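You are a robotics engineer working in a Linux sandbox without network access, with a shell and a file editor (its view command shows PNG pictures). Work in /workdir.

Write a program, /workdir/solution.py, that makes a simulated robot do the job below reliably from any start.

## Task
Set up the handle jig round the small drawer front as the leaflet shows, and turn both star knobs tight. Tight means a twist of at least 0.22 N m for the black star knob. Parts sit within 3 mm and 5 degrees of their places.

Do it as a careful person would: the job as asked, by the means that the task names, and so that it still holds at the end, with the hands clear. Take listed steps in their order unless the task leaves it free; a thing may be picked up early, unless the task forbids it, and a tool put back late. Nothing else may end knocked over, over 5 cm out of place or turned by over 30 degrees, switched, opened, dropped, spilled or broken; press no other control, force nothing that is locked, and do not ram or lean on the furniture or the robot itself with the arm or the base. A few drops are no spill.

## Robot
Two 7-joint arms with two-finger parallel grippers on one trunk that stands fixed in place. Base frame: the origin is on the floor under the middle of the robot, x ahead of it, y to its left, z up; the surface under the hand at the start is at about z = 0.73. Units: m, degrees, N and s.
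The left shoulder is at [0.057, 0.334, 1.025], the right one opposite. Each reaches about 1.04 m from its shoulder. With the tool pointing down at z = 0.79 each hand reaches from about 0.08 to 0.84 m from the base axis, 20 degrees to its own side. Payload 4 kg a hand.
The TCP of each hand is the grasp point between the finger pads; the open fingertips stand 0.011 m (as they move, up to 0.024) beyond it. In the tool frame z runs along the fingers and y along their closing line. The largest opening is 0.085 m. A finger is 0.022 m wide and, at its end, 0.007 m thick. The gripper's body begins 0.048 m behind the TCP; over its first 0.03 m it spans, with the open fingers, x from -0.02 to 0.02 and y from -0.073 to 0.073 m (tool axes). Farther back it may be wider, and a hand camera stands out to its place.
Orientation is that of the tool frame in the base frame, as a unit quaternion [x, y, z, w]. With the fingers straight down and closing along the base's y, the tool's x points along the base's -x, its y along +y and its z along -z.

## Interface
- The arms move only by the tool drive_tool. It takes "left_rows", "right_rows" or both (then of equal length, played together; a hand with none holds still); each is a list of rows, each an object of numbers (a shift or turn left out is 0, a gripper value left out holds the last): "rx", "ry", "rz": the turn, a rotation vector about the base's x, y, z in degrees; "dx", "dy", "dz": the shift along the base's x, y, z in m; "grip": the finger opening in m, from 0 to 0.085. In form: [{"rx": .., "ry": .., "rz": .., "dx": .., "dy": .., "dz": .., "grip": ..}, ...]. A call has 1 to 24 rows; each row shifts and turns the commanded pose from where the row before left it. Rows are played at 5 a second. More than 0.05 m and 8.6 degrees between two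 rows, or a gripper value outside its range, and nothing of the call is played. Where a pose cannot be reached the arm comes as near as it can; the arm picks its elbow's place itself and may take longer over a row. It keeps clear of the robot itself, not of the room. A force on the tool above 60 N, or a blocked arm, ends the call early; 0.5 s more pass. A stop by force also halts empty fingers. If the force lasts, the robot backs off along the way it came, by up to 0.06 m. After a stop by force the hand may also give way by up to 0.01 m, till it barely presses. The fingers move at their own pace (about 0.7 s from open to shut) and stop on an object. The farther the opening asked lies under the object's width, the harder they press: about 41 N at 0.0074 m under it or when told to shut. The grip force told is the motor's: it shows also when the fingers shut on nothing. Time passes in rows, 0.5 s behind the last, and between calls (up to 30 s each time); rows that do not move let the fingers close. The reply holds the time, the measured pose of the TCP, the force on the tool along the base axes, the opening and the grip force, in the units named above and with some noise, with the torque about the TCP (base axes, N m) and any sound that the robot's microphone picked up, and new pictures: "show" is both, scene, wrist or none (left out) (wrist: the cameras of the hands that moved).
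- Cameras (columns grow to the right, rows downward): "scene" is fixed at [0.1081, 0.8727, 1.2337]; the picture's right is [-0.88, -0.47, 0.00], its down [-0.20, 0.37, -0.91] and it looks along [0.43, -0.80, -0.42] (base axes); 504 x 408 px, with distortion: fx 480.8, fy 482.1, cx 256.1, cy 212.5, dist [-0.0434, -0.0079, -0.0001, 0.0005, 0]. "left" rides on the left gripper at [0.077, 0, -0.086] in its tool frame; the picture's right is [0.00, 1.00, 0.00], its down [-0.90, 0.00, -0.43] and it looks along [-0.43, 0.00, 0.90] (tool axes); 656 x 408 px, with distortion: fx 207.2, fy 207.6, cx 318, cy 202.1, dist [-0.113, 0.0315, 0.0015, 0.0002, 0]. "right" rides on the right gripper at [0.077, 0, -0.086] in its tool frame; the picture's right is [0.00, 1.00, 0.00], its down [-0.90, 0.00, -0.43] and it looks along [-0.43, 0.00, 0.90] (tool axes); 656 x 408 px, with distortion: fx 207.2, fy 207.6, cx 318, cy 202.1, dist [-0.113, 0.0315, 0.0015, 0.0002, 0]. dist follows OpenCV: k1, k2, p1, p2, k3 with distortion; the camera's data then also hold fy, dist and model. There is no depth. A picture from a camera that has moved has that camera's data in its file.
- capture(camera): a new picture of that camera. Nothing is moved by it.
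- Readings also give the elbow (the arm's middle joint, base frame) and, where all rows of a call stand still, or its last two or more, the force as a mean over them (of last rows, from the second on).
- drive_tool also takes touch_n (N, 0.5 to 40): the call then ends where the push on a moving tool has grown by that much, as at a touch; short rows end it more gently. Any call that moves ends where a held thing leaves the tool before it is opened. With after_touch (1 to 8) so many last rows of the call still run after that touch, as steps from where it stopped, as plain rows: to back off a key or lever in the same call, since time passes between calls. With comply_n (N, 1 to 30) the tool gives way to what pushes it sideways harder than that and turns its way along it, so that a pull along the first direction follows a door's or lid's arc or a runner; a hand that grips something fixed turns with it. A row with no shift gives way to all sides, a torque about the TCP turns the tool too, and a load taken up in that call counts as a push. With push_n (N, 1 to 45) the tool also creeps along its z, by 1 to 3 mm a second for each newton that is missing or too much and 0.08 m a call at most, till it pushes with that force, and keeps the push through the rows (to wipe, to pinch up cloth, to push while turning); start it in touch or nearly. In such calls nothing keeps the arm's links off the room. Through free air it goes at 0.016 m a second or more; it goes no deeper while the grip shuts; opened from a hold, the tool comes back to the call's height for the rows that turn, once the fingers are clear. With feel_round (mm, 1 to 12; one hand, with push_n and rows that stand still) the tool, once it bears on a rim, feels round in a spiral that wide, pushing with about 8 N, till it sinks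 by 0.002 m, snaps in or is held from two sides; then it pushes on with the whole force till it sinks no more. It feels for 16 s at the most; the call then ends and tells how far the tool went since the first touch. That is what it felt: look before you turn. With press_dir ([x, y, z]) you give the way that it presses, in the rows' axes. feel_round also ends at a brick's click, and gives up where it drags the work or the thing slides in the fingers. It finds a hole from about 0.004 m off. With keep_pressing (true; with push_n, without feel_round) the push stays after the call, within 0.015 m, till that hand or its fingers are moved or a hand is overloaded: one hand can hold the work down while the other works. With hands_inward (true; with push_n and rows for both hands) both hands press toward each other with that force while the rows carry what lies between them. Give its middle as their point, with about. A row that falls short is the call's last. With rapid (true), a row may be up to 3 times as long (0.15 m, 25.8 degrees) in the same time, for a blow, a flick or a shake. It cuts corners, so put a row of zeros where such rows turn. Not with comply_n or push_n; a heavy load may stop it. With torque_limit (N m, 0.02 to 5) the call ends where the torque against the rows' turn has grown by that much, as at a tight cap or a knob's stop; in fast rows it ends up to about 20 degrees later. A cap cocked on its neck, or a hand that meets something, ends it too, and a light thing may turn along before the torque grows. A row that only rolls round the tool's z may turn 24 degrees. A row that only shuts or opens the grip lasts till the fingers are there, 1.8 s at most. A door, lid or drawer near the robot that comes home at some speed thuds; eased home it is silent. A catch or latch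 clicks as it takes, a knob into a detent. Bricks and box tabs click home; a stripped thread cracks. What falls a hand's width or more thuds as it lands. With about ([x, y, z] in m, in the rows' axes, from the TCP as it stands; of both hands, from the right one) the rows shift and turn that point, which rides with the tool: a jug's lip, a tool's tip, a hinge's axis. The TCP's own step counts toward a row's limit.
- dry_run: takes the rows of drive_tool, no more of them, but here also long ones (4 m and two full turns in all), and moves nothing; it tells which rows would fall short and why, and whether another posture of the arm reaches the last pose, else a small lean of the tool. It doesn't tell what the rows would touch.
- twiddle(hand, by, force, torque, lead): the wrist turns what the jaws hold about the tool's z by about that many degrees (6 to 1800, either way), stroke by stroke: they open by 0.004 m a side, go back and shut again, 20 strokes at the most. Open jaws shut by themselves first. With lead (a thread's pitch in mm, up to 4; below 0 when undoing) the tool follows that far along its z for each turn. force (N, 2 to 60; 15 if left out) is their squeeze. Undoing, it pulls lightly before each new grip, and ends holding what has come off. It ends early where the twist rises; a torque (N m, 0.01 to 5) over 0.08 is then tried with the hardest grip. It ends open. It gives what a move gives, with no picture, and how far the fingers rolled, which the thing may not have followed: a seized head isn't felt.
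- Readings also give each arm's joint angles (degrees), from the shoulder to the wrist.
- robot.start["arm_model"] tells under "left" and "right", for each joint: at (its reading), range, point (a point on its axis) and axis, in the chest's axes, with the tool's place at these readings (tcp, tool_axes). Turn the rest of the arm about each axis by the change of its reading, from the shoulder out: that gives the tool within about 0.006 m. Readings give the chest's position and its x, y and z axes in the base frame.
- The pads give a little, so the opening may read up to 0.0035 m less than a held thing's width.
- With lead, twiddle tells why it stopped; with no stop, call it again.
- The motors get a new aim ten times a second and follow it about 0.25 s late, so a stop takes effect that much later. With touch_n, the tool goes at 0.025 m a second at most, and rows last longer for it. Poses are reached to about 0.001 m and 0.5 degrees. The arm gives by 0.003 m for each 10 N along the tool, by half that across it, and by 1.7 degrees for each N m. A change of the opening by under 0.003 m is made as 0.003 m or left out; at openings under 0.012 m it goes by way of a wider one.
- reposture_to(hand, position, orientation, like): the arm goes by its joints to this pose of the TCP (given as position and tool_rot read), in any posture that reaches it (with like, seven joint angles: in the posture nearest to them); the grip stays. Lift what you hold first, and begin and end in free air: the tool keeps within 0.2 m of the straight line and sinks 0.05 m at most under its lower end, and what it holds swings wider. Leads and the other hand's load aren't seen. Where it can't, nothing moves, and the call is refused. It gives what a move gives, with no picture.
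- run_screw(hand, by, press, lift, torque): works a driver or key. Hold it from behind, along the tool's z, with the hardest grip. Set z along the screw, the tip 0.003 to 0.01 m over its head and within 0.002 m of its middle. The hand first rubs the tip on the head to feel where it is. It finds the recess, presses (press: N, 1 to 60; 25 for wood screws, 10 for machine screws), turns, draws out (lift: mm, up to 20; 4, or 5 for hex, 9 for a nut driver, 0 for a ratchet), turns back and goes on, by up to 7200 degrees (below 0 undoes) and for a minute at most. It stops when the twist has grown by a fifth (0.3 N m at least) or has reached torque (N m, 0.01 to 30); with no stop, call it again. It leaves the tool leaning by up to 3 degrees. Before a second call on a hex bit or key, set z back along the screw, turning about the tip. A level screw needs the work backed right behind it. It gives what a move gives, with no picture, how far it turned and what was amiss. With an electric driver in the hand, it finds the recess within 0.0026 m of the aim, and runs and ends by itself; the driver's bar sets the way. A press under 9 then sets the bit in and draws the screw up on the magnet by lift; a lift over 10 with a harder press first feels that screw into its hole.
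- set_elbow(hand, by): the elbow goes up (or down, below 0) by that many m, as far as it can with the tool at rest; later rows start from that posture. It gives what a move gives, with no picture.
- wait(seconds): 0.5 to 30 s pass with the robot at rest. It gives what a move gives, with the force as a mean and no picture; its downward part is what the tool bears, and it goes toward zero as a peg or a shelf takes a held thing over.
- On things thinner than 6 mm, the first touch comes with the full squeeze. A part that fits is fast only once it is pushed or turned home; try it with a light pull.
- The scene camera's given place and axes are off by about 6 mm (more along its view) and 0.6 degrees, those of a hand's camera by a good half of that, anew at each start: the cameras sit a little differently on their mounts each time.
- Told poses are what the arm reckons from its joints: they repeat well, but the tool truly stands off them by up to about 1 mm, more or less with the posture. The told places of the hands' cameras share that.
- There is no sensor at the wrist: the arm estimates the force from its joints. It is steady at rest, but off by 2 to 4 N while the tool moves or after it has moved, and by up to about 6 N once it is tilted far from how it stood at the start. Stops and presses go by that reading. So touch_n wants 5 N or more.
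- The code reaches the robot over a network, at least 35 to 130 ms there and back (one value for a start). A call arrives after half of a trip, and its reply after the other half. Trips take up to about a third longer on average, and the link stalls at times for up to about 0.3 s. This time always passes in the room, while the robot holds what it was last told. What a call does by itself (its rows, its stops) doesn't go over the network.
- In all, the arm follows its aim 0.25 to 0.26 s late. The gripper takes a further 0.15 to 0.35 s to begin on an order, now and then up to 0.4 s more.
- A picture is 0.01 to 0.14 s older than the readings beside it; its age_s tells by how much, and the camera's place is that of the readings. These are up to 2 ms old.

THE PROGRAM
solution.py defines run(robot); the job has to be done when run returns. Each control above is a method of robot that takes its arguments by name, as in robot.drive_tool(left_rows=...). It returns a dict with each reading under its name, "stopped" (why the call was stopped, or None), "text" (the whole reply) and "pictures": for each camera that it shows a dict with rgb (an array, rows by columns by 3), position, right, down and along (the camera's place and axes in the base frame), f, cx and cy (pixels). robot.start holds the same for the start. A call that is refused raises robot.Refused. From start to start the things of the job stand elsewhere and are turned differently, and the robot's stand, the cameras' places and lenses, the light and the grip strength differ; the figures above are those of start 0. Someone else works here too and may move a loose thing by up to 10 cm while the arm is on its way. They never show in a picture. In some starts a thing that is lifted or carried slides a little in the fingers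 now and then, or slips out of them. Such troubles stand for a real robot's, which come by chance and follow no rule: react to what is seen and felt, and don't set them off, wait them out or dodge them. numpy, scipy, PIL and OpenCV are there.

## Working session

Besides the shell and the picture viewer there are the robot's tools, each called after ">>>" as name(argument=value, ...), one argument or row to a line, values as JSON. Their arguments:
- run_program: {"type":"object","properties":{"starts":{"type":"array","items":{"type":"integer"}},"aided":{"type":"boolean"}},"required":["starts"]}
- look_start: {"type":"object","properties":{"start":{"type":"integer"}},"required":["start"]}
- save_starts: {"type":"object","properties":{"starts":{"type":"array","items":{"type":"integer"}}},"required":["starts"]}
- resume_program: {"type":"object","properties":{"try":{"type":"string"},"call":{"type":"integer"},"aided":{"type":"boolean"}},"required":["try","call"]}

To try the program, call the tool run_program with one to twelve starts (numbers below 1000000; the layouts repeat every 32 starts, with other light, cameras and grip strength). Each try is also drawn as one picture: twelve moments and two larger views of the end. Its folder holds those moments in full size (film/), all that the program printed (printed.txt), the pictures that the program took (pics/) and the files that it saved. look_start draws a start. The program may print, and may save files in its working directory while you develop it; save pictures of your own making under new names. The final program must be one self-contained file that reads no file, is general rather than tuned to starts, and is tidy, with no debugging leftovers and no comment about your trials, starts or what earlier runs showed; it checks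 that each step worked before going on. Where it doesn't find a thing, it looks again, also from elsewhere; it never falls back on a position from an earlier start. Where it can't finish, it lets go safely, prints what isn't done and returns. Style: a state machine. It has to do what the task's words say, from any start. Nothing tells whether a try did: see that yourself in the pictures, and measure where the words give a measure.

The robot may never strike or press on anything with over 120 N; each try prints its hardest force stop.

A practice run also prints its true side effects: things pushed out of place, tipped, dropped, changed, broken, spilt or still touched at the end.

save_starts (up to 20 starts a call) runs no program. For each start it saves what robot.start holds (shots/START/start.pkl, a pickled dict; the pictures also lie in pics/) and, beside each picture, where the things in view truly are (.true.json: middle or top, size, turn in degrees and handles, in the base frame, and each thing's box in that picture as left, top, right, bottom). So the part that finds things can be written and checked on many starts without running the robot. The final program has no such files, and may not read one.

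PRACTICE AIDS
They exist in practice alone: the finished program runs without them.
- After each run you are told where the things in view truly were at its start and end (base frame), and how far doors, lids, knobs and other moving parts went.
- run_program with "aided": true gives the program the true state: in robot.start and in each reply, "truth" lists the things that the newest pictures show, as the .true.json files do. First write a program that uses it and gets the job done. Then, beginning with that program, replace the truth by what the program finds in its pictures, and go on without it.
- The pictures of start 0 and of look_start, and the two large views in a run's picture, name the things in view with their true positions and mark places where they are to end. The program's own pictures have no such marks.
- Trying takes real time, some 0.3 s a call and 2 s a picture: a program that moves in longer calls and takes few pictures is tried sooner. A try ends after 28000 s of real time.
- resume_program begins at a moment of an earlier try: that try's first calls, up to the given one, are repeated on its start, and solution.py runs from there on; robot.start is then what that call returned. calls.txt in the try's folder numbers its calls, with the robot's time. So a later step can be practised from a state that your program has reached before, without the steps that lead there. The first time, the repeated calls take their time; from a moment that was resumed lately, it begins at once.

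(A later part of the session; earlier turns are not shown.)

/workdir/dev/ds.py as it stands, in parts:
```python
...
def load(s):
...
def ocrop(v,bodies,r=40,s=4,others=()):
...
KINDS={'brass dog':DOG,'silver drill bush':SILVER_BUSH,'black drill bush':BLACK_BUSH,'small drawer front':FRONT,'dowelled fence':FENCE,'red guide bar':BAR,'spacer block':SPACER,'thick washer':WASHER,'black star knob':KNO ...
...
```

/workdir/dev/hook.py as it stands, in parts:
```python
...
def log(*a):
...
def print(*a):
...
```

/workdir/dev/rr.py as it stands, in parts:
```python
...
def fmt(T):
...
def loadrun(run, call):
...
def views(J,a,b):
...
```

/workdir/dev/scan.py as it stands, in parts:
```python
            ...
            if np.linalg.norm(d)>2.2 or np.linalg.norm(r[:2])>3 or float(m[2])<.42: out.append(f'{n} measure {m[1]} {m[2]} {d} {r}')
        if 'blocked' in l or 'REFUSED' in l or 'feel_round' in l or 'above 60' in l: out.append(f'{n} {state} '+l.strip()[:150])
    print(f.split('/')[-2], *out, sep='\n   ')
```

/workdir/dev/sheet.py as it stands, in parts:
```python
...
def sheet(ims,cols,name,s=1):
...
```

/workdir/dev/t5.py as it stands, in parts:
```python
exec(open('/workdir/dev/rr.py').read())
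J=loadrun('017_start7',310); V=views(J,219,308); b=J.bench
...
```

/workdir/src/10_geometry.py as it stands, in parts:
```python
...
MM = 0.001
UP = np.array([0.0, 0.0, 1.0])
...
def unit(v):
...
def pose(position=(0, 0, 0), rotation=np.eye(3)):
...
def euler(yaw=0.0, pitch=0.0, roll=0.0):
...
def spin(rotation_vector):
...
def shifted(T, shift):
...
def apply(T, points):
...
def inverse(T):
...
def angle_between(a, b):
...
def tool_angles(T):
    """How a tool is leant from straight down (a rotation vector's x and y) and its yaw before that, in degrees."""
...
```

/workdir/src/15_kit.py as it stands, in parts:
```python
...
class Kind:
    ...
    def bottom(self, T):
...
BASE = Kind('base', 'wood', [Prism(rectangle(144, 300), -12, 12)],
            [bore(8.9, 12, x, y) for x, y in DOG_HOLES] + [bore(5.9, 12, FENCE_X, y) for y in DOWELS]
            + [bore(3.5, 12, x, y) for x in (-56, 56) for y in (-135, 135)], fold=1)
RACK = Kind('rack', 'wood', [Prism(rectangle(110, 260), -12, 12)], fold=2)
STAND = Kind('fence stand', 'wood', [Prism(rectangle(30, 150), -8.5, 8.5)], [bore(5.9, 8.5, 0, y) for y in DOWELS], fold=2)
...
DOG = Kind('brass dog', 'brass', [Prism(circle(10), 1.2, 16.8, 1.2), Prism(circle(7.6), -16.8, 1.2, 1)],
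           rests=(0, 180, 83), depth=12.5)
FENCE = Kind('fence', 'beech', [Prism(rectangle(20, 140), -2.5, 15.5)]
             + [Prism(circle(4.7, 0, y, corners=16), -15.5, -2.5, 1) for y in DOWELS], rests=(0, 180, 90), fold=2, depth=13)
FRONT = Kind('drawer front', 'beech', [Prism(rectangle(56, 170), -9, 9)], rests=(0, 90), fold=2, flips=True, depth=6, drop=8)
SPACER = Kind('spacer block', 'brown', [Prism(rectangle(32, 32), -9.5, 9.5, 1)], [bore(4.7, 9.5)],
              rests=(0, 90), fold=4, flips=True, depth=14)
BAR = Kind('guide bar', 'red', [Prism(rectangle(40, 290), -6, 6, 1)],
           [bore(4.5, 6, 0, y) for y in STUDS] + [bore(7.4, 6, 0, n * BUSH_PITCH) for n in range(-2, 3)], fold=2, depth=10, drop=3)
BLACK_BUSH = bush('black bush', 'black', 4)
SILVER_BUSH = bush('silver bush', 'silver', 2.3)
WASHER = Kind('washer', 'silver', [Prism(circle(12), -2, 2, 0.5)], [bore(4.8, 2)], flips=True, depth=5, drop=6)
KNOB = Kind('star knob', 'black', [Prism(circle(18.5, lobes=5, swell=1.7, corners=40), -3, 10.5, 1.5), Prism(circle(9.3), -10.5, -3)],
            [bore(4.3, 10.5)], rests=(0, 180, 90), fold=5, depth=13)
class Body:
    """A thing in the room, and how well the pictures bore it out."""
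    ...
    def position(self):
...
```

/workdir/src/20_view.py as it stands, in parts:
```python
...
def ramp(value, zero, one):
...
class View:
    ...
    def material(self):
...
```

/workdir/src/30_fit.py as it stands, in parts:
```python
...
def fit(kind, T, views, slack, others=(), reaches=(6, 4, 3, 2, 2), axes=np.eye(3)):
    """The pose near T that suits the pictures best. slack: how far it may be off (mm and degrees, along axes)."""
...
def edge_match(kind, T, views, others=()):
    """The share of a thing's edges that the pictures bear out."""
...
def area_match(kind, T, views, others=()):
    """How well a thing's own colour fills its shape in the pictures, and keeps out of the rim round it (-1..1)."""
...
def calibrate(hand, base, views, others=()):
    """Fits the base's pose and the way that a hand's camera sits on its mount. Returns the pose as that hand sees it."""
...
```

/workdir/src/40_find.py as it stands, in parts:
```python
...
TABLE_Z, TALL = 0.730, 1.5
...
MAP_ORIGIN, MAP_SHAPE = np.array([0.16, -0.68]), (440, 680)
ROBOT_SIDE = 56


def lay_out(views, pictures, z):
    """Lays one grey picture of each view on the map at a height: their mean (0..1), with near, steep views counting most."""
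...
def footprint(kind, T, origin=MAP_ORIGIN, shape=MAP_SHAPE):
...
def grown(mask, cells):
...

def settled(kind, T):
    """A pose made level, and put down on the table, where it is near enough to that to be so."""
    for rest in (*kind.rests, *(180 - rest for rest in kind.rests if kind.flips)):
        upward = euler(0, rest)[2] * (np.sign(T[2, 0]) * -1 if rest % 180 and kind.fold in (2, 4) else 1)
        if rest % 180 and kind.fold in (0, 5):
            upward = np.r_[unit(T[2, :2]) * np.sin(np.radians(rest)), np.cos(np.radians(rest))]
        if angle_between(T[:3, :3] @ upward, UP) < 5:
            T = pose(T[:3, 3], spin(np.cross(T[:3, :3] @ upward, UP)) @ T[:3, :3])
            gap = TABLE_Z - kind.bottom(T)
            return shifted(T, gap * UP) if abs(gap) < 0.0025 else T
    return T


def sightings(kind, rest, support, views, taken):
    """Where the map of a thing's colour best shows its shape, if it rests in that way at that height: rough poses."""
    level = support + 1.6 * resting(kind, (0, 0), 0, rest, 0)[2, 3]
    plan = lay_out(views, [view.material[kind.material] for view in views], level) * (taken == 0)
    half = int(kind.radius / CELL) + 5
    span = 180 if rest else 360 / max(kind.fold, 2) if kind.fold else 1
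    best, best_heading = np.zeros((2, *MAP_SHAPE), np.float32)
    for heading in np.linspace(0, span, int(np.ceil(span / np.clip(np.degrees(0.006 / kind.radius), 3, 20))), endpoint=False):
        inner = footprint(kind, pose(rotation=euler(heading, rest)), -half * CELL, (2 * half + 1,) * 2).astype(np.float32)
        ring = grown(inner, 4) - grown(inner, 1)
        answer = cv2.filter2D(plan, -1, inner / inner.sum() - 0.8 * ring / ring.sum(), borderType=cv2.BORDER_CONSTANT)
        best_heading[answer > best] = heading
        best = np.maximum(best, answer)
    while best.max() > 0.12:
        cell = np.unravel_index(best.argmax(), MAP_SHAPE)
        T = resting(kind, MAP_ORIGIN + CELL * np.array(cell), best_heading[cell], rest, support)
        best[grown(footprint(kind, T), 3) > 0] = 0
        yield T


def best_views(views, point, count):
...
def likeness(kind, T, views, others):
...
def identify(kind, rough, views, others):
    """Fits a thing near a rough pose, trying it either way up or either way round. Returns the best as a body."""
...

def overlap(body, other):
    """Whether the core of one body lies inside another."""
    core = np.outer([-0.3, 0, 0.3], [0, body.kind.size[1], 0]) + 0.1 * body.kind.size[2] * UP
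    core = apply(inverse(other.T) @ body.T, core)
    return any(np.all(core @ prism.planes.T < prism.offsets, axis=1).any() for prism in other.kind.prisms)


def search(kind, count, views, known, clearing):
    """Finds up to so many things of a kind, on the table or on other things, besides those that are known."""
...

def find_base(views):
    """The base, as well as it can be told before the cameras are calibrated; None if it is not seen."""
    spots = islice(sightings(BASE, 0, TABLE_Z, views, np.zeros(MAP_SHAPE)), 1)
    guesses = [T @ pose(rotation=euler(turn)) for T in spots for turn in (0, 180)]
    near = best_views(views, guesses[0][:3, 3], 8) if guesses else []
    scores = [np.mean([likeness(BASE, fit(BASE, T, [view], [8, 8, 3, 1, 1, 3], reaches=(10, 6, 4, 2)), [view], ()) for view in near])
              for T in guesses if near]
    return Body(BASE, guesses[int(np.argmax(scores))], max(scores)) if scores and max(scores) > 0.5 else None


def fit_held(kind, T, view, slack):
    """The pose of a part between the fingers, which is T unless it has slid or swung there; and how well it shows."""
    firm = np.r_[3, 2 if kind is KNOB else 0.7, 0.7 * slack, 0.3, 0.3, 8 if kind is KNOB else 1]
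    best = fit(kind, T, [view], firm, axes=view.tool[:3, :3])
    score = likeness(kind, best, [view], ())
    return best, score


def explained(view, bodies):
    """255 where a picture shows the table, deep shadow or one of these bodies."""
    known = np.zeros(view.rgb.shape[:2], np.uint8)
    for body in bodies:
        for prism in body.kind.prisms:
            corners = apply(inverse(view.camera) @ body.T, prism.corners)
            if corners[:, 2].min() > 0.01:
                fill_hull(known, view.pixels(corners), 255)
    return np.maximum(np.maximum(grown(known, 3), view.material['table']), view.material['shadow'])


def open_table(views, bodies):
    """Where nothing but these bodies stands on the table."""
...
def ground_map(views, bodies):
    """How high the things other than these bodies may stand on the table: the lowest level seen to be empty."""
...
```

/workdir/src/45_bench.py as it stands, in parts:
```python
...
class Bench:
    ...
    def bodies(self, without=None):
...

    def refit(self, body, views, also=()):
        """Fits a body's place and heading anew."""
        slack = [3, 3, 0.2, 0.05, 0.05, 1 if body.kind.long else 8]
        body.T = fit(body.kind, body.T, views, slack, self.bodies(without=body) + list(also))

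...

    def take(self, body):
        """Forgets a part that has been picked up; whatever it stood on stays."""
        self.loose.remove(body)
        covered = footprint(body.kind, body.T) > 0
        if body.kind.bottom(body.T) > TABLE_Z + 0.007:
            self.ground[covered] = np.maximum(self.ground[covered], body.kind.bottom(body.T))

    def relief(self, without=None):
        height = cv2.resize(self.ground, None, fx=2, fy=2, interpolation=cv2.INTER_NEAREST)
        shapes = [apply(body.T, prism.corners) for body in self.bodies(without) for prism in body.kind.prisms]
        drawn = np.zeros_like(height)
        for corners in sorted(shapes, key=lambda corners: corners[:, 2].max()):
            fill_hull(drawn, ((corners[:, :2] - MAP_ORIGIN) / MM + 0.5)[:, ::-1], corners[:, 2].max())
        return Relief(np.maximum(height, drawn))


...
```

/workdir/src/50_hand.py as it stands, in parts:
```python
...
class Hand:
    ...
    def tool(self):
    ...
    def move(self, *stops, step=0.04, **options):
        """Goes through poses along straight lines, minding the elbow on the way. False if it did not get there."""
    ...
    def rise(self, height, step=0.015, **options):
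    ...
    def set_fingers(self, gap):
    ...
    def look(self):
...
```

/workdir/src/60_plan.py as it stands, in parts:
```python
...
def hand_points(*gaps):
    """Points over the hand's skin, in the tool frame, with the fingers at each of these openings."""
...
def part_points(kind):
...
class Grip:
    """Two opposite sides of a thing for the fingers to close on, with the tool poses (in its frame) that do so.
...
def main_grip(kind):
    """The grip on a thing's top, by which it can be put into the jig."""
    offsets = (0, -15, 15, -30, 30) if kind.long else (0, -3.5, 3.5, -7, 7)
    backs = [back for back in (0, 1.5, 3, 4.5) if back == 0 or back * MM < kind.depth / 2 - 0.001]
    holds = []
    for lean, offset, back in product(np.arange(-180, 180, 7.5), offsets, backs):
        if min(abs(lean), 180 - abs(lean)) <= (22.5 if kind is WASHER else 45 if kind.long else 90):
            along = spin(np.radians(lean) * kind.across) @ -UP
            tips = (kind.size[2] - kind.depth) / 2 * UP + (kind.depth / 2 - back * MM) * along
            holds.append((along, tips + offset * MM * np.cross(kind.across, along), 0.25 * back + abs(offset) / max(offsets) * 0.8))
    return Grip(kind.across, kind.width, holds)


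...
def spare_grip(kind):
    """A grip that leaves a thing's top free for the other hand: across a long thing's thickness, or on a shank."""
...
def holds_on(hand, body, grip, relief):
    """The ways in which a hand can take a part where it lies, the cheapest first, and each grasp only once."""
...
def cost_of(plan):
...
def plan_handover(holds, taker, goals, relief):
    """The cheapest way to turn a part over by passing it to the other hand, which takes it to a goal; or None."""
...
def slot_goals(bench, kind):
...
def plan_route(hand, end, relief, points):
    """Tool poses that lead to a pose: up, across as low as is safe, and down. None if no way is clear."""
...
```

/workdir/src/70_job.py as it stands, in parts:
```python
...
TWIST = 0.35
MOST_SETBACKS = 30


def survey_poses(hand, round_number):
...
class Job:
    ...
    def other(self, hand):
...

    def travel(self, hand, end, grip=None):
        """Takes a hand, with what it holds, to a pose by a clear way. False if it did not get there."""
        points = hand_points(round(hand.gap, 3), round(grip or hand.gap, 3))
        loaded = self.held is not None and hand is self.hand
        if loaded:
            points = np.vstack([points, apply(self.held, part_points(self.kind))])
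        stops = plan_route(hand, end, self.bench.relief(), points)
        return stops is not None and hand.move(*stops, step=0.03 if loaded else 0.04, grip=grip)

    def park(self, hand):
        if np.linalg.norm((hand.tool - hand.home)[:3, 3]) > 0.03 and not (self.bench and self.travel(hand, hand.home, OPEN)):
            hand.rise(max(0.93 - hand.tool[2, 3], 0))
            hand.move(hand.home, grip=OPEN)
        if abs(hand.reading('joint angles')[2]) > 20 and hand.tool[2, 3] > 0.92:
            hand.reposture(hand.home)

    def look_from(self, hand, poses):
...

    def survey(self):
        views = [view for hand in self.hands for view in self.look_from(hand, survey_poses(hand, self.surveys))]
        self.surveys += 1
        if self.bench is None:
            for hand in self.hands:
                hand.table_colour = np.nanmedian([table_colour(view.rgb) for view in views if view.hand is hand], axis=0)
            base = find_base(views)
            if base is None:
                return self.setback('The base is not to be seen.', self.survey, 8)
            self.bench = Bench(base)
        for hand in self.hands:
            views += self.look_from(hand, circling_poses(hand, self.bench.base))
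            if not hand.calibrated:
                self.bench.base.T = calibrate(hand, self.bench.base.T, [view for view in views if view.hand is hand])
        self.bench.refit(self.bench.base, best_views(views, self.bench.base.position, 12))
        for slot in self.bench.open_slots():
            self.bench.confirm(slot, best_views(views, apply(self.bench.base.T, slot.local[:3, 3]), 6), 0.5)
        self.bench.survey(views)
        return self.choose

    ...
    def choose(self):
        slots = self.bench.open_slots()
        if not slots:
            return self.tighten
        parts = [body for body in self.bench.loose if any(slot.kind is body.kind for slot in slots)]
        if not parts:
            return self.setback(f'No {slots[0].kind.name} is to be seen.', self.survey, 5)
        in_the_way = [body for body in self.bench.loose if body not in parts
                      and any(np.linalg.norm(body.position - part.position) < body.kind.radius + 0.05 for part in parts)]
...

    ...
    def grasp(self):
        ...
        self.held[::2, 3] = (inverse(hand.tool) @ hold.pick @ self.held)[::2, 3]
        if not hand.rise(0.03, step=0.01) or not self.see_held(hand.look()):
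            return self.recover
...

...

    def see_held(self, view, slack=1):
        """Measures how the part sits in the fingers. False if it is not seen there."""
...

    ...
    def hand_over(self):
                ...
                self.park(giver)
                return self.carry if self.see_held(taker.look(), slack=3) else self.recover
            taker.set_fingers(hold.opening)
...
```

View /workdir/v/o.png

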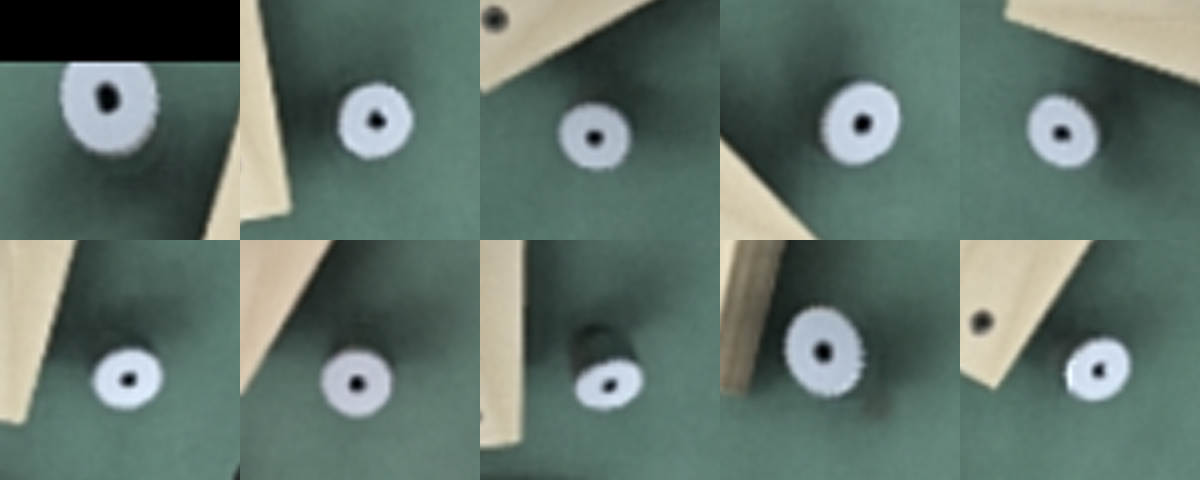

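```bash
cd /workdir && cat > dev/slides.py <<'EOF'
import sys,re,glob,pickle
import numpy as np
np.set_printoptions(precision=1,suppress=True)
NAME={'brass dog':'brass dog','silver bush':'silver drill bush','black bush':'black drill bush','drawer front':'small drawer front','fence':'dowelled fence','guide bar':'red guide bar','spacer block':'spacer block','washer':'thick washer','star knob':'black star knob'}
E=[]
for f in sorted(sum([glob.glob(f'/workdir/runs/{a}*/log.txt') for a in sys.argv[1:]],[])):
    P={p['n']:p for p in pickle.load(open(f.replace('log.txt','dev.pkl'),'rb'))['pics']}; last=None
    for l in open(f):
        m=re.match(r'  (\d+) t',l)
        if m: n=int(m[1])
        if l.startswith('=='): state=l.split()[1]
        m=re.search(r'fit_held (.*) ([-\d.]+) moved \[(.*?)\] \[(.*?)\] at \[(.*?)\]',l)
        if m and P[n]['truth']:
            at=np.array(m[5].split(),float); tr=P[n]['truth']; tr=tr['things'] if isinstance(tr,dict) and 'things' in tr else tr
            c=[np.array(t['middle'])*1e3 for t in tr if t['name']==NAME[m[1]]]
            if not c: print(f.split('/')[-2],n,'no truth',m[1]); continue
            c=min(c,key=lambda c:np.linalg.norm(c-at)); T=P[n]['tool']; loc=T[:3,:3].T@(c-T[:3,3]*1e3); err=T[:3,:3].T@(at-c)
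            E.append(err)
            if (state!='grasp' and last is not None and np.linalg.norm(loc-last)>2.0 and state!='hand_over') or np.linalg.norm(err)>2.3: print(f.split('/')[-2],n,state,m[1],m[2],'slide',loc-last if state!='grasp' else '','err',err)
            last=loc
E=np.array(E); print(len(E),'err mean',E.mean(0),'sd',E.std(0))
EOF
python dev/slides.py 017 014
```

```text
Traceback (most recent call last):
  File "/workdir/dev/slides.py", line 15, in <module>
    c=[np.array(t['middle'])*1e3 for t in tr if t['name']==NAME[m[1]]]
                ~^^^^^^^^^^
KeyError: 'middle'
```

```bash
cd /workdir && python - <<'EOF'
import pickle
D=pickle.load(open('/workdir/runs/017_start7/dev.pkl','rb')); print(str(D['pics'][42]['truth'])[:600])
EOF
```

```text
[{'name': 'brass dog', 'centre': [0.59, 0.056, 0.753], 'size': [0.02, 0.02, 0.034], 'yaw': 169.0, 'tilt': 0, 'foot_top_z': [0.736, 0.77]}, {'name': 'brass dog', 'centre': [0.455, 0.332, 0.747], 'size': [0.02, 0.02, 0.034], 'yaw': 32.0, 'tilt': 0, 'foot_top_z': [0.73, 0.763]}, {'name': 'brass dog', 'centre': [0.383, 0.103, 0.747], 'size': [0.02, 0.02, 0.034], 'yaw': -86.0, 'tilt': 0, 'foot_top_z': [0.73, 0.763]}, {'name': 'brass dog', 'centre': [0.712, 0.297, 0.747], 'size': [0.02, 0.02, 0.034], 'yaw': -24.0, 'tilt': 0, 'foot_top_z': [0.73, 0.763]}, {'name': 'silver drill bush', 'centre': [0.65
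```

```bash
cd /workdir && sed -i "s/t\['middle'\]/t['centre']/" dev/slides.py && python dev/slides.py 017 014
```

```text
014_start1 328 align silver bush 0.65 slide [-0. -0.  0.] err [-2.2  0.5  1.2]
014_start2 213 align brass dog 0.59 slide [0.8 0.5 0.6] err [-2.1 -0.5 -0.7]
014_start4 163 align brass dog 0.69 slide [0.4 0.5 2.5] err [-0.4 -0.2 -1. ]
014_start4 213 grasp drawer front 0.13 slide  err [-53.   -1.3 -29.4]
017_start3 260 align fence 0.54 slide [ 0.4 -0.   3.9] err [-2.1  0.9 -2.2]
017_start5 98 align brass dog 0.63 slide [ 0.1  1.  -0.1] err [ 2.1 -1.4 -1.3]
017_start5 192 grasp brass dog 0.72 slide  err [-1.2 -2.3 -1. ]
017_start5 224 grasp fence 0.80 slide  err [ 1.8 -2.4 -0.7]
017_start5 226 align fence 0.67 slide [ 1.4  0.4 -0.1] err [ 0.5 -3.1 -0.4]
017_start5 240 grasp drawer front 0.80 slide  err [ 2.3  0.2 -0.6]
017_start5 242 align drawer front 0.63 slide [ 1.3  1.2 -0.5] err [ 1.2 -2.3 -0.4]
017_start5 256 grasp spacer block 0.70 slide  err [-1.1 -3.3  0. ]
017_start5 258 align spacer block 0.74 slide [-1.4  0.  -0.6] err [ 0.8 -2.5  1.1]
017_start5 273 grasp spacer block 0.53 slide  err [-3.  -2.4 -0.9]
017_start5 275 align spacer block 0.63 slide [-2.1 -0.2 -0.3] err [ 0.4 -1.8  0.5]
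017_start7 574 grasp silver bush 0.63 slide  err [-2.1  1.   1.9]
017_start7 576 align silver bush 0.63 slide [-0.   0.   0.1] err [-2.   0.7  2.2]
017_start9 148 align brass dog 0.55 slide [ 0.2  0.8 -0.5] err [-1.3 -0.1  2.3]
017_start9 510 align star knob 0.72 slide [-0.1  0.8  0.3] err [-1.8 -0.8  1.8]
277 err mean [-0.4  0.1 -0. ] sd [3.3 0.7 2. ]
```

```bash
cd /workdir && cat > dev/t6.py <<'EOF'
exec(open('/workdir/dev/rr.py').read())
for s,tb in ((5,(.59,.06)),(3,(.59,.06)),(6,(.59,-.04)),(7,(.59,-.04)),(8,(.59,-.04)),(9,(.59,-.04))):
    J=loadrun(f'017_start{s}',95); n=[k[0] for k in J.D['states'] if k[1]=='choose'][0]; V=views(J,0,n)
    print(s,'base',fmt(J.bench.base.T))
    for h in J.hands:
        W=[v for v in V if v.hand is h]; m0=h.mount
        T=calibrate(h,pose([*tb,.742],J.bench.base.T[:3,:3]),W)
        print('  ',h.name,len(W),fmt(m0),'again',fmt(h.mount),'base',fmt(T),round(edge_match(BASE,T,W),2))
EOF
python dev/t6.py
```

```text
5 base [588.4  61.2 742.2] [-0.4  0.1 -0.1]
   left 20 [-0.4  3.6  2.8] [-0.1 -0.  -0.3] again [-0.6  3.6  2.8] [-0.1  0.  -0.3] base [589.5  60.9 742.5] [-0.   0.1 -0.1] 0.89
   right 19 [-2.   0.   3.5] [-0.  -0.2  0.1] again [-2.  -0.2  3.7] [-0.  -0.2  0.1] base [587.1  61.8 742.3] [ 0.1  0.1 -0.2] 0.83
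3 base [589.7  59.2 742.4] [ 0.   0.  -0.1]
   left 20 [ 4.  -0.7 -0.6] [ 0.  -0.1  0.2] again [ 3.9 -0.6 -0.6] [ 0.  -0.1  0.2] base [589.7  59.4 742.6] [ 0.   0.1 -0.1] 0.91
   right 19 [ 0.9 -2.7 -1.9] [-0.2  0.4 -0.1] again [ 0.9 -2.9 -1.6] [-0.2  0.4 -0.1] base [589.8  58.8 741.9] [ 0.   0.  -0.1] 0.88
6 base [589.6 -39.9 742.3] [ 0. -0.  0.]
   left 20 [-0.7 -0.7  6.3] [-0.1  0.2 -0.2] again [-0.6 -0.7  6.3] [-0.1  0.2 -0.2] base [589.5 -39.7 742.2] [-0.  0.  0.] 0.9
   right 20 [3.  3.4 4.1] [ 0.5  0.2 -0.1] again [3.  3.4 4.2] [ 0.5  0.2 -0.1] base [589.8 -40.1 742.1] [ 0. -0.  0.] 0.9
7 base [589.2 -39.6 742.1] [ 0.   0.1 -0.1]
   left 19 [ 1.2  1.1 10.6] [-0.2 -0.  -0.6] again [ 1.1  1.1 10.7] [-0.2 -0.  -0.6] base [589.2 -40.1 742.4] [ 0.   0.1 -0.1] 0.89
   right 20 [-1.1  1.3  1.5] [ 0.2 -0.3  0. ] again [-1.1  1.2  1.6] [ 0.2 -0.3 -0. ] base [589.  -39.2 741.6] [ 0.   0.1 -0.1] 0.9
8 base [590.1 -40.1 742.1] [ 0.1  0.  -0. ]
   left 20 [ 0.3 -2.7 -8.4] [ 0.2  0.1 -0.1] again [ 0.3 -2.7 -8.4] [ 0.2  0.1 -0.1] base [590.  -40.5 742.4] [-0.1  0.  -0. ] 0.91
   right 20 [2.9 1.8 0.9] [ 0.  -0.1 -0.3] again [2.9 1.8 1. ] [ 0.  -0.1 -0.3] base [590.2 -39.9 741.9] [ 0.1 -0.   0. ] 0.9
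9 base [590.2 -40.4 742.5] [ 0. -0.  0.]
   left 19 [ 2.4  1.6 17.6] [ 0.3  0.3 -0.1] again [ 2.4  1.6 17.7] [ 0.3  0.3 -0.1] base [590.2 -40.2 742.6] [-0. -0.  0.] 0.86
   right 20 [ 0.8  3.8 -3.5] [ 0.   0.  -0.1] again [ 0.8  3.7 -3.3] [ 0.   0.  -0.1] base [590.3 -40.4 742. ] [ 0. -0. -0.] 0.89
```

```bash
cd /workdir && cat > dev/t7.py <<'EOF'
exec(open('/workdir/dev/rr.py').read())
ims=[]
for run,a,b in (('014_start2',297,385),('017_start3',329,420),('017_start5',284,372),('017_start6',320,410),('017_start7',219,310),('017_start9',223,314)):
    J=loadrun(run,b); V=views(J,a,b)
    M=np.dstack([lay_out(V,[v.material[k] for v in V],.765) for k in ('beech','beech','wood')])
    ims.append(cv2.resize((M[120:330,110:520]*255).astype(np.uint8),None,fx=1.5,fy=1.5)[::-1,::-1].copy())
sheet(ims,2,'o')
EOF
python dev/t7.py
```

```text
(no output)
```

View /workdir/v/o.png

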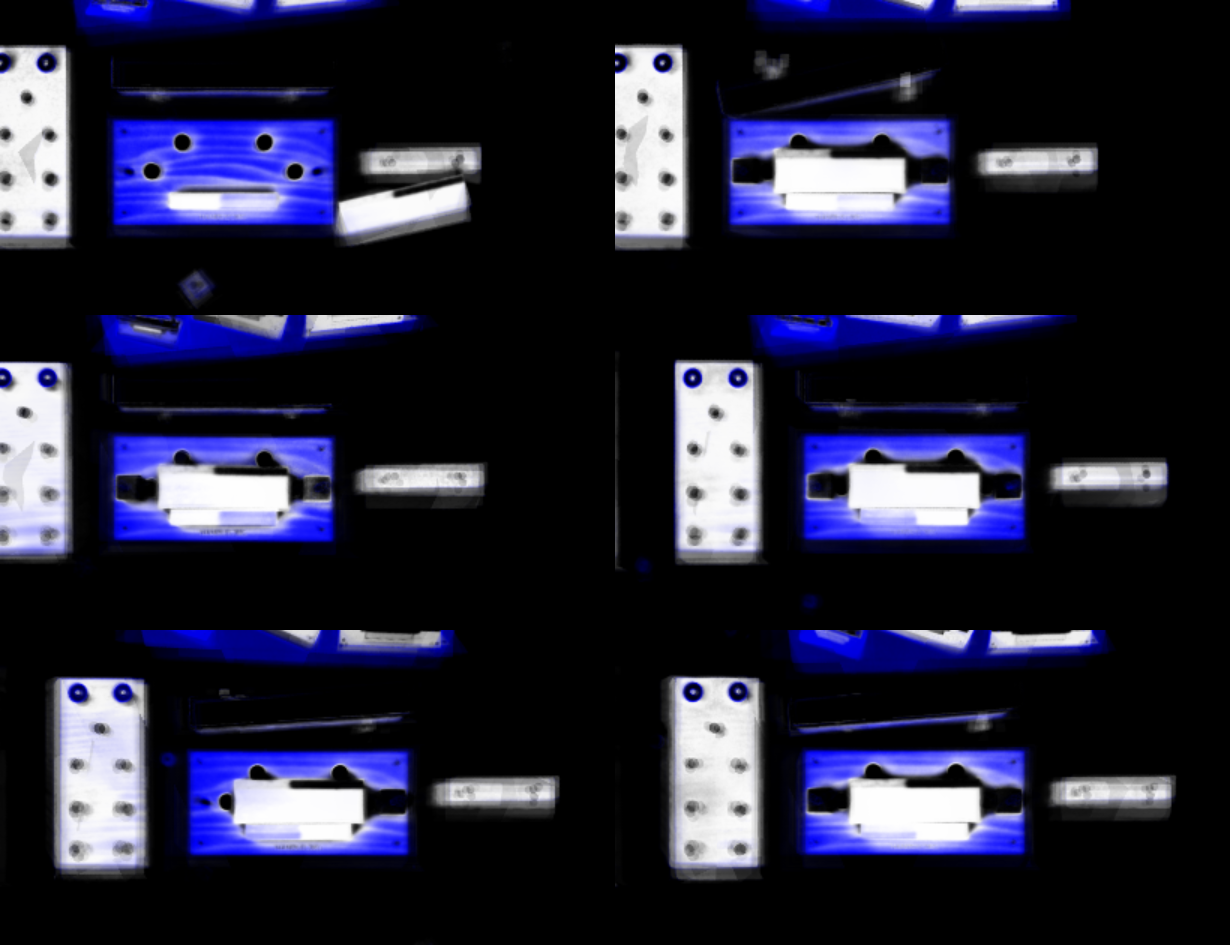

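```bash
cd /workdir && cat > dev/t8.py <<'EOF'
exec(open('/workdir/dev/rr.py').read())
J=loadrun('017_start5',154); b=J.bench; body=[x for x in b.loose if x.kind is DOG][0]; R=b.relief(without=body)
print(fmt(body.T))
for hand in J.hands:
    hand.reply=dict(hand.reply); T=hand.home; hand.reply[hand.name+'_position']=T[:3,3]; hand.reply[hand.name+'_tool_rot']=Rotation.from_matrix(T[:3,:3]).as_quat()
for hand in J.hands:
  for nm,g in (('main',main_grip(DOG)),('spare',spare_grip(DOG))):
    H=holds_on(hand,body,g,R); print(hand.name,nm,len(H))
    for h in H[:8] if nm=='spare' else H[:2]:
        t=time.time(); p=plan_handover([h],J.other(hand),slot_goals(b,DOG),R)
        print('   ',round(h.cost,2),tool_angles(h.pick).round(),(h.grasp[:3,3]*1e3).round(1),h.grasp[:3,2].round(2),round(cost_of(p),2),round(time.time()-t,2))
EOF
python dev/t8.py
```

```text
[411.6  50.6 737.1] [38.6 83.  -1.2]
left main 318
    0.02 [-0.  0. 40.] [-17.7   0.   12.9] [ 0.99  0.   -0.13] inf 0.02
    0.02 [-0.  0. 40.] [17.7  0.  12.9] [-0.99  0.   -0.13] inf 0.01
left spare 0
right main 198
    0.21 [  -0.    0. -140.] [17.7  0.  12.9] [-0.99  0.   -0.13] inf 0.01
    0.21 [  -0.    0. -140.] [-17.7   0.   12.9] [ 0.99  0.   -0.13] inf 0.01
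right spare 0
```

```bash
cd /workdir && python - <<'EOF'
import re
def sub(path, old, new):
    s=open(path).read(); assert s.count(old)==1,(path,old,s.count(old)); open(path,'w').write(s.replace(old,new))
def between(path,a,b,new):
    s=open(path).read(); i=s.index(a); j=s.index(b,i) if b else len(s); open(path,'w').write(s[:i]+new+s[j:])
F='src/40_find.py'
between(F,'def settled(','def sightings(','''def settled(kind, T):
    """A pose made level, and put down on the table, where it is near enough to that to be so."""
    for rest in (*kind.rests, *(180 - rest for rest in kind.rests if kind.flips)):
        upward = euler(0, rest)[2] * (np.sign(T[2, 0]) * -1 if rest % 180 and kind.fold in (2, 4) else 1)
        if rest % 180 and kind.fold in (0, 5):
            upward = np.r_[unit(T[2, :2]) * np.sin(np.radians(rest)), np.cos(np.radians(rest))]
        if angle_between(T[:3, :3] @ upward, UP) < (2 if kind.long else 5):
            T = pose(T[:3, 3], spin(np.cross(T[:3, :3] @ upward, UP)) @ T[:3, :3])
            break
    gap = TABLE_Z - kind.bottom(T)
    return shifted(T, gap * UP) if gap > -0.0025 else T


''')
sub(F,'''if it rests in that way at that height: rough poses."""''','''if it rests in that way at that height: rough bodies."""''')
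sub(F,'''        best[grown(footprint(kind, T), 3) > 0] = 0
        yield T
''','''        yield Body(kind, T, best[cell])
        best[grown(footprint(kind, T), 3) > 0] = 0
''')
between(F,'def overlap(','def find_base(','''def tumbles(kind, rough):
    """Poses at the place of a rough one that are tilted in every way."""
    most = 180 if 180 in kind.rests else 90
    if kind.long:
        turns = [euler(roll=end) @ euler(0, side) for end in range(-18, 19, 9) for side in np.arange(-most, most, 22.5)]
    else:
        turns = [euler(bearing, tilt) @ euler(turn) for tilt in range(0, most + 1, 30)
                 for bearing in np.linspace(0, 360, max(1, round(12 * np.sin(np.radians(tilt)))), endpoint=False)
                 for turn in np.arange(0, 360 / kind.fold if kind.fold else 1, 36)]
    return [rough @ pose(rotation=turn) for turn in turns]


def identify_tumbled(kind, rough, views, others):
    """Fits a thing near a rough pose, however it may lean. Returns the best as a body."""
    views, poses = best_views(views, rough[:3, 3], 7), tumbles(kind, rough)
    if len(views) < 2:
        return Body(kind, rough)

    def merit(T, seen_in):
        return likeness(kind, T, seen_in, others) - 0.3 * ramp(TABLE_Z - kind.bottom(T), 0.002, 0.008)

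    for seen_in, reaches, keep in ((views[:3], (10 if kind.long else 7, 5, 3), 6), (views, (5, 4, 3, 2, 2), 1)):
        poses = [fit(kind, T, seen_in, [6, 6, 6, 12, 12, 12], others, reaches) for T in poses]
        poses = sorted(poses, key=lambda T: -merit(T, seen_in))[:keep]
    return Body(kind, settled(kind, poses[0]), merit(poses[0], views))


def overlap(body, other):
    """Whether the core of one body lies inside another."""
    core = np.outer([-0.3, 0, 0.3], [0, body.kind.size[1], 0]) + 0.1 * body.kind.size[2] * UP
    core = apply(inverse(other.T) @ body.T, core)
    return any(np.all(core @ prism.planes.T < prism.offsets, axis=1).any() for prism in other.kind.prisms)


def best_of(candidates, count, known, least_score):
    """Up to so many of the candidates that show best and do not lie in each other or in known bodies."""
    found = []
    for body in sorted(candidates, key=lambda body: -body.score):
        if body.score > least_score and len(found) < count and not any(overlap(body, other) for other in known + found):
            found.append(body)
    return found


class Search:
    """The search for things of one kind besides those that are known. clearing: where nothing else stands on the map."""

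    def __init__(self, kind, views, known, clearing):
        self.kind, self.views, self.known, self.clearing = kind, views, known, clearing
        self.taken = np.zeros(MAP_SHAPE, np.uint8)
        for body in known:
            if body.kind.material == kind.material or (body.kind in (RACK, STAND) and kind.material == 'beech'):
                self.taken |= grown(footprint(body.kind, body.T), 1)

    def stands_free(self, body):
        inner = footprint(body.kind, body.T)
        return self.clearing[grown(inner, 7) > grown(inner, 3)].mean() > 0.45

    def spots(self, rest, support, count):
        found = islice(sightings(self.kind, rest, TABLE_Z + support * MM, self.views, self.taken), 30)
        return list(islice(filter(self.stands_free, found), count))

    def resting(self, count):
        """Candidates that lie level, on the table or on other things; the search ends once enough are sure."""
        kind, candidates = self.kind, []
        supports = {WASHER: (34, 0, 24, 42, 55), BAR: (6, 24, 42, 55)}.get(kind, (0, 24, 12, 42, 55) if kind.depth else (0,))
        for support, rest in product(supports, [rest for rest in kind.rests if rest != 180]):
            if len(best_of(candidates, count, self.known, SURE)) < count:
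                candidates += [identify(kind, rough.T, self.views, self.known) for rough in self.spots(rest, support, count + 2)]
        return candidates

    def tumbled(self, count):
        """Candidates that may lean on other things in any way."""
        places = []
        for rough in sorted((rough for support in range(0, 66, 8) for rough in self.spots(0, support, count + 2)),
                            key=lambda rough: -rough.score):
            if all(np.linalg.norm((rough.T - T)[:2, 3]) > 0.015 or abs((rough.T - T)[2, 3]) > 0.012 for T in places):
                places.append(rough.T)
        return [identify_tumbled(self.kind, T, self.views, self.known) for T in places[:count + 3]]


''')
sub(F,'guesses = [T @ pose(rotation=euler(turn)) for T in spots for turn in (0, 180)]','guesses = [rough.T @ pose(rotation=euler(turn)) for rough in spots for turn in (0, 180)]')
sub(F,'ROBOT_SIDE = 56\n','ROBOT_SIDE = 56\nSURE, LIKELY = 0.62, 0.42\n')
between(F,'def fit_held(','def explained(','''def fit_held(kind, T, view, slack):
    """The pose of a part between the fingers, and how well it shows. slack: mm across the pads and along the fingers."""
    loose = kind is KNOB
    T = fit(kind, T, [view], [slack[0], 2 if loose else 0.7, slack[1], 0.3, 0.3, 8 if loose else 1], axes=view.tool[:3, :3])
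    return T, likeness(kind, T, [view], ())


''')
B='src/45_bench.py'
between(B,'    def survey(','    def refit(','''    def missing(self, kind):
        return sum(slot.kind is kind and slot.seen is None for slot in self.slots) - sum(body.kind is kind for body in self.loose)

    def admit(self, candidates, least_score):
        """Takes the best candidates for loose parts, whatever their kinds."""
        for body in sorted(candidates, key=lambda body: -body.score):
            self.loose += best_of([body], self.missing(body.kind), self.bodies(), least_score)

    def survey(self, views):
        """Finds the fixtures and every part that is not yet in the jig: first those that lie plainly, then the rest."""
        self.loose, candidates = [], []
        for kinds in ([RACK], [BAR, FRONT, FENCE], [STAND], [KNOB, SPACER, DOG, WASHER, SILVER_BUSH, BLACK_BUSH]):
            clearing = open_table(views, self.bodies())
            for kind in kinds:
                search = Search(kind, views, self.bodies(), clearing)
                if kind.depth:
                    found = search.resting(self.missing(kind))
                    self.admit(found, SURE)
                    candidates += found
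                elif not any(body.kind is kind for body in self.fixtures):
                    self.fixtures += best_of(self.under_fence(kind) or search.resting(1), 1, [self.base] + self.loose, LIKELY)
        clearing = open_table(views, self.bodies())
        for kind in {slot.kind for slot in self.slots if self.missing(slot.kind)}:
            candidates += Search(kind, views, self.bodies(), clearing).tumbled(self.missing(kind))
        self.admit(candidates, LIKELY)
        self.ground = ground_map(views, self.bodies())

    def under_fence(self, kind):
        """The stand, if the fence sits in it and hides it."""
        return [Body(STAND, shifted(body.T, -0.011 * UP), 1) for body in self.loose
                if kind is STAND and body.kind is FENCE and body.upright and 0.002 < FENCE.bottom(body.T) - TABLE_Z < 0.007]

    def on_jig(self, body):
        return np.any(footprint(body.kind, body.T) & self.plate()) and body.position[2] > TABLE_Z + 0.02

    def plate(self):
        return footprint(BASE, self.base.T)

''')
between(B,'    def take(','    def relief(','''    def take(self, body):
        """Forgets a part that has been picked up; whatever it lay on stays."""
        self.loose.remove(body)
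        covered = footprint(body.kind, body.T) > self.plate()
        underside = apply(body.T, body.kind.corners)[:, 2].max() - body.kind.size[2]
        if underside > TABLE_Z + 0.007:
            self.ground[covered] = np.maximum(self.ground[covered], underside)

''')
P='src/60_plan.py'
between(P,'    backs = [back for','    return Grip(kind.across, kind.width, holds)','''    holds = []
    for lean, offset, back in product(np.arange(-180, 180, 7.5), offsets, (0, 0.16, 0.32, 0.48)):
        if min(abs(lean), 180 - abs(lean)) <= (22.5 if kind is WASHER else 45 if kind.long else 90):
            along = spin(np.radians(lean) * kind.across) @ -UP
            tips = (kind.size[2] - kind.depth) / 2 * UP + (0.5 - back) * kind.depth * along
            holds.append((along, tips + offset * MM * np.cross(kind.across, along),
                          2 * back + 7 * back ** 2 + abs(offset) / max(offsets) * 0.8))
''')
J='src/70_job.py'
between(J,'    def travel(','    def park(','''    def travel(self, hand, end, grip=None):
        """Takes a hand, with what it holds, to a pose by a clear way. False if it did not get there."""
        if grip and grip < hand.gap - 0.002:
            hand.set_fingers(grip)
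        points = hand_points(round(hand.gap, 3))
        loaded = self.held is not None and hand is self.hand
        if loaded:
            points = np.vstack([points, apply(self.held, part_points(self.kind))])
        stops = plan_route(hand, end, self.bench.relief(), points)
        if stops is None or not hand.move(*stops, step=0.03 if loaded else 0.04):
            return False
        if grip and grip > hand.gap + 0.002:
            hand.set_fingers(grip)
        return True

''')
sub(J,'''        parts = [body for body in self.bench.loose if any(slot.kind is body.kind for slot in slots)]
''','''        parts = (list(filter(self.bench.on_jig, self.bench.loose))
                 or [body for body in self.bench.loose if any(slot.kind is body.kind for slot in slots)])
''')
sub(J,"if not hand.rise(0.03, step=0.01) or not self.see_held(hand.look()):","if not hand.rise(0.03, step=0.005, touch_n=20) or not self.see_held(hand.look(), JUST_TAKEN):")
sub(J,'def see_held(self, view, slack=1):','def see_held(self, view, slack=CARRIED):')
sub(J,'self.see_held(taker.look(), slack=3)','self.see_held(taker.look(), HANDED_OVER)')
sub(J,'MOST_SETBACKS = 30\n','MOST_SETBACKS = 30\nJUST_TAKEN, CARRIED, HANDED_OVER = (2, 0.8), (0.6, 2.5), (3, 2)\n')
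EOF
cat > dev/t9.py <<'EOF'
exec(open('/workdir/dev/rr.py').read())
def resurvey(run,a,show=True):
    J=loadrun(run,a); end=[k[0] for k in J.D['states'] if k[0]>a and k[1]=='choose'][0]; J=loadrun(run,end); V=views(J,a,end)
    t=time.time(); J.bench.survey(V); dt=time.time()-t
    truth={}
    for v in V:
        for x in v.truth or []: truth[x['name'],tuple(x['centre'])]=x
    rep=[]
    for b in J.bench.loose:
        c=[x for x in truth.values() if KINDS.get(x['name']) is b.kind]; x=min(c,key=lambda x:np.linalg.norm(x['centre']-b.position))
        e=(b.position-x['centre'])*1e3; tilt=angle_between(b.T[:3,2],UP)
        if np.linalg.norm(e)>2.5 or b.score<SURE or x['tilt']>3 or abs(tilt-x['tilt'])>3: rep.append(f'{b.kind.name} {b.score:.2f} err {e.round(1)} tilt {tilt:.0f}/{x["tilt"]}')
    print(run,a,f'{dt:.0f}s','missing',[k.name for k in KINDS.values() if J.bench.missing(k)],[f.kind.name[-5:] for f in J.bench.fixtures],rep)
    return J,V
if __name__=='__main__' and len(sys.argv)>1:
    for run,a in eval(sys.argv[1]): resurvey(run,a)
EOF
python dev/t9.py "[('014_start2',297),('017_start7',219),('017_start7',478),('017_start8',2),('017_start3',329),('017_start5',2)]"
```

```text
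014_start2 297 22s missing [] ['rack', 'stand'] ['black bush 0.64 err [-0.5  0.7  0.5] tilt 180/180', 'drawer front 0.72 err [0.1 1.1 0.7] tilt 21/21']
017_start7 219 9s missing ['washer'] ['rack', 'stand'] []
017_start7 478 11s missing [] ['rack', 'stand'] []
017_start8 2 6s missing [] ['rack', 'stand'] ['brass dog 0.65 err [-0.4 -0.1 -0.2] tilt 0/6']
017_start3 329 4s missing [] ['rack', 'stand'] []
017_start5 2 64s missing [] ['rack', 'stand'] ['drawer front 0.76 err [-2.6  1.1  0. ] tilt 0/0', 'fence 0.84 err [-3.3  3.  -0.5] tilt 0/0', 'star knob 0.76 err [-2.4  1.4  0.5] tilt 0/0', 'star knob 0.73 err [-2.5  2.3  0.5] tilt 0/0', 'spacer block 0.77 err [-2.2  2.7  0.5] tilt 0/0', 'spacer block 0.75 err [-3.   2.1  0.5] tilt 0/0', 'brass dog 0.71 err [-3.1  1.5 -0.2] tilt 0/0', 'brass dog 0.63 err [-2.5  1.6 -0.2] tilt 0/0', 'silver bush 0.80 err [-0.9  1.4  0.5] tilt 180/180', 'washer 0.62 err [-0.5  0.8  0.4] tilt 0/0', 'black bush 0.62 err [-0.6  0.7  0.5] tilt 0/0', 'guide bar 0.58 err [-0.5  1.4 -0.5] tilt 0/0', 'brass dog 0.57 err [-0.2  0.7 -0.2] tilt 83/83']
```

```bash
cd /workdir && cat > dev/aim.py <<'EOF'
import sys,re,glob,pickle
import numpy as np
np.set_printoptions(precision=1,suppress=True,floatmode='fixed')
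exec(open('/workdir/dev/slides.py').read().split('\nE=[]')[0].split('True)\n')[1])
SL=np.array([(38.5,-54.5),(38.5,54.5),(0,-95.5),(0,95.5),(-38.5,0),(0,0),(0,125),(0,-125),(0,64),(0,-64)]); ALLM=[]
for f in sorted(sum([glob.glob(f'/workdir/runs/{a}*/log.txt') for a in sys.argv[1:]],[])):
    P={p['n']:p for p in pickle.load(open(f.replace('log.txt','dev.pkl'),'rb'))['pics']}; R={'left':[],'right':[]}; base=None; felt=[]; ms=None
    for l in open(f):
        m=re.match(r'  (\d+) t',l)
        if m: n=int(m[1])
        m=re.match(r'     base [\d.]+ \[(.*?)\]',l)
        if m: base=np.round(np.array(m[1].split(),float)[:2]/10)*10
        m=re.search(r'fit_held (.*) ([-\d.]+) moved \[(.*?)\] \[(.*?)\] at \[(.*?)\]',l)
        if m: at=np.array(m[5].split(),float); name=m[1]
        m=re.search(r'> locate \[(.*?)\]',l)
        if m and P[n]['truth'] and base is not None:
            loc=np.array(m[1].split(),float); c=[np.array(t['centre'])*1e3 for t in P[n]['truth'] if t['name']==NAME[name]]
            if not c: continue
            c=min(c,key=lambda c:np.linalg.norm(c-at)); s=min(SL+base,key=lambda s:np.linalg.norm(s-loc[:2])); T=P[n]['tool']
            e1=at-c; e2=np.r_[loc[:2]-s,0]; miss=e2-e1*[1,1,0]; Rr=T[:3,:3].T
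            R[P[n]['hand']].append(np.r_[Rr@e1,(Rr@e2)[:2],(Rr@miss)[:2]]); ms=(Rr@miss)[:2]; ALLM.append(ms)
        if 'feel_round' in l and ms is not None: felt.append(f'{name[-4:]}{ms}')
    for h,r in R.items():
        if r: r=np.array(r); print(f.split('/')[-2],h[0],len(r),'part',r.mean(0)[:3],'slot',r.mean(0)[3:5],'miss',r.mean(0)[5:],'sd',r.std(0)[5:])
    print('      felt',*felt)
ALLM=np.array(ALLM); print('rms',np.sqrt((ALLM**2).mean(0)))
EOF
python dev/aim.py 017
```

```text
017_start3 l 13 part [-0.3  0.4 -0.0] slot [-0.0  0.4] miss [ 0.3 -0.0] sd [1.1 0.4]
017_start3 r 3 part [-1.6  0.2 -0.7] slot [-1.5 -0.1] miss [ 0.1 -0.4] sd [0.3 0.6]
      felt bush[1.9 0.3] bush[1.8 0.9] sher[1.3 0.1]
017_start5 l 3 part [ 0.2  0.4 -0.6] slot [-0.2  0.4] miss [-0.4 -0.0] sd [0.7 0.5]
017_start5 r 5 part [ 1.0 -2.2 -0.1] slot [ 1.2 -2.4] miss [ 0.1 -0.2] sd [0.4 0.6]
      felt  dog[-1.1  0.6]  dog[-0.8 -0.6]
017_start6 l 9 part [ 0.1  0.3 -0.4] slot [-0.5  0.7] miss [-0.6  0.4] sd [0.6 0.6]
017_start6 r 7 part [-0.8  0.2  0.3] slot [-0.4 -0.0] miss [ 0.4 -0.2] sd [0.7 0.3]
      felt  dog[-0.5  0.8]
017_start7 l 10 part [-0.3  0.9 -0.1] slot [-0.7  0.8] miss [-0.3 -0.0] sd [1.1 0.5]
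017_start7 r 7 part [ 0.1 -0.6  0.5] slot [ 0.7 -0.7] miss [ 0.5 -0.1] sd [0.8 0.4]
      felt  dog[-0.4 -0.9] bush[ 1.9 -0.2] bush[ 0.8 -0.1]
017_start8 l 8 part [ 0.2  0.2 -0.3] slot [-0.0 -0.1] miss [-0.2 -0.2] sd [0.5 0.6]
017_start8 r 8 part [-0.2  0.4  0.8] slot [-0.2  0.3] miss [ 0.1 -0.1] sd [0.8 0.3]
      felt
017_start9 l 10 part [-0.2 -0.1  0.0] slot [-0.1  0.0] miss [-0.0  0.1] sd [0.8 0.6]
017_start9 r 6 part [-1.4 -0.1  0.7] slot [-0.8  0.1] miss [0.6 0.2] sd [0.6 0.4]
      felt  dog[1.2 0.1]  bar[ 1.8 -0.1]
rms [0.9 0.5]
```

```bash
cd /workdir && cat > dev/t5.py <<'EOF'
exec(open('/workdir/dev/rr.py').read())
J=loadrun('017_start7',310); V=views(J,219,308); b=J.bench
known=[x for x in b.bodies() if x.kind is not WASHER]; ims=[]
for y in (.255,.195):
    T=pose([.735,y,.766]); B=identify(WASHER,T,V,known); W=best_views(V,T[:3,3],6); print(round(B.score,2),fmt(B.T),[round(edge_match(WASHER,B.T,[v],known),2) for v in W],[round(area_match(WASHER,B.T,[v],known),2) for v in W])
    ims+=[ocrop(v,[(WASHER,B.T)],25,4) for v in W]
print([(fmt(x.T),round(x.score,2)) for x in Search(WASHER,V,known,open_table(V,known)).spots(0,34,5)])
sheet(ims,6,'o')
EOF
python dev/t5.py
```

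```text
0.73 [734.2 255.1 766.2] [ 0. -0. -0.] [np.float64(0.79), np.float64(0.68), np.float64(0.6), np.float64(0.56), np.float64(0.65), np.float64(0.71)] [np.float64(0.68), np.float64(0.46), np.float64(0.14), np.float64(0.61), np.float64(0.32), np.float64(0.49)]
0.72 [734.1 195.2 766.3] [ 0. -0. -0.] [np.float64(0.72), np.float64(0.68), np.float64(0.75), np.float64(0.64), np.float64(0.6), np.float64(0.67)] [np.float64(0.66), np.float64(0.14), np.float64(0.65), np.float64(0.47), np.float64(0.15), np.float64(0.23)]
[('[494.  86. 766.] [0. 0. 0.]', np.float32(0.49)), ('[ 170. -206.  766.] [0. 0. 0.]', np.float32(0.44)), ('[734. 254. 766.] [0. 0. 0.]', np.float32(0.43)), ('[170. 416. 766.] [0. 0. 0.]', np.float32(0.43)), ('[734. 194. 766.] [0. 0. 0.]', np.float32(0.39))]
```

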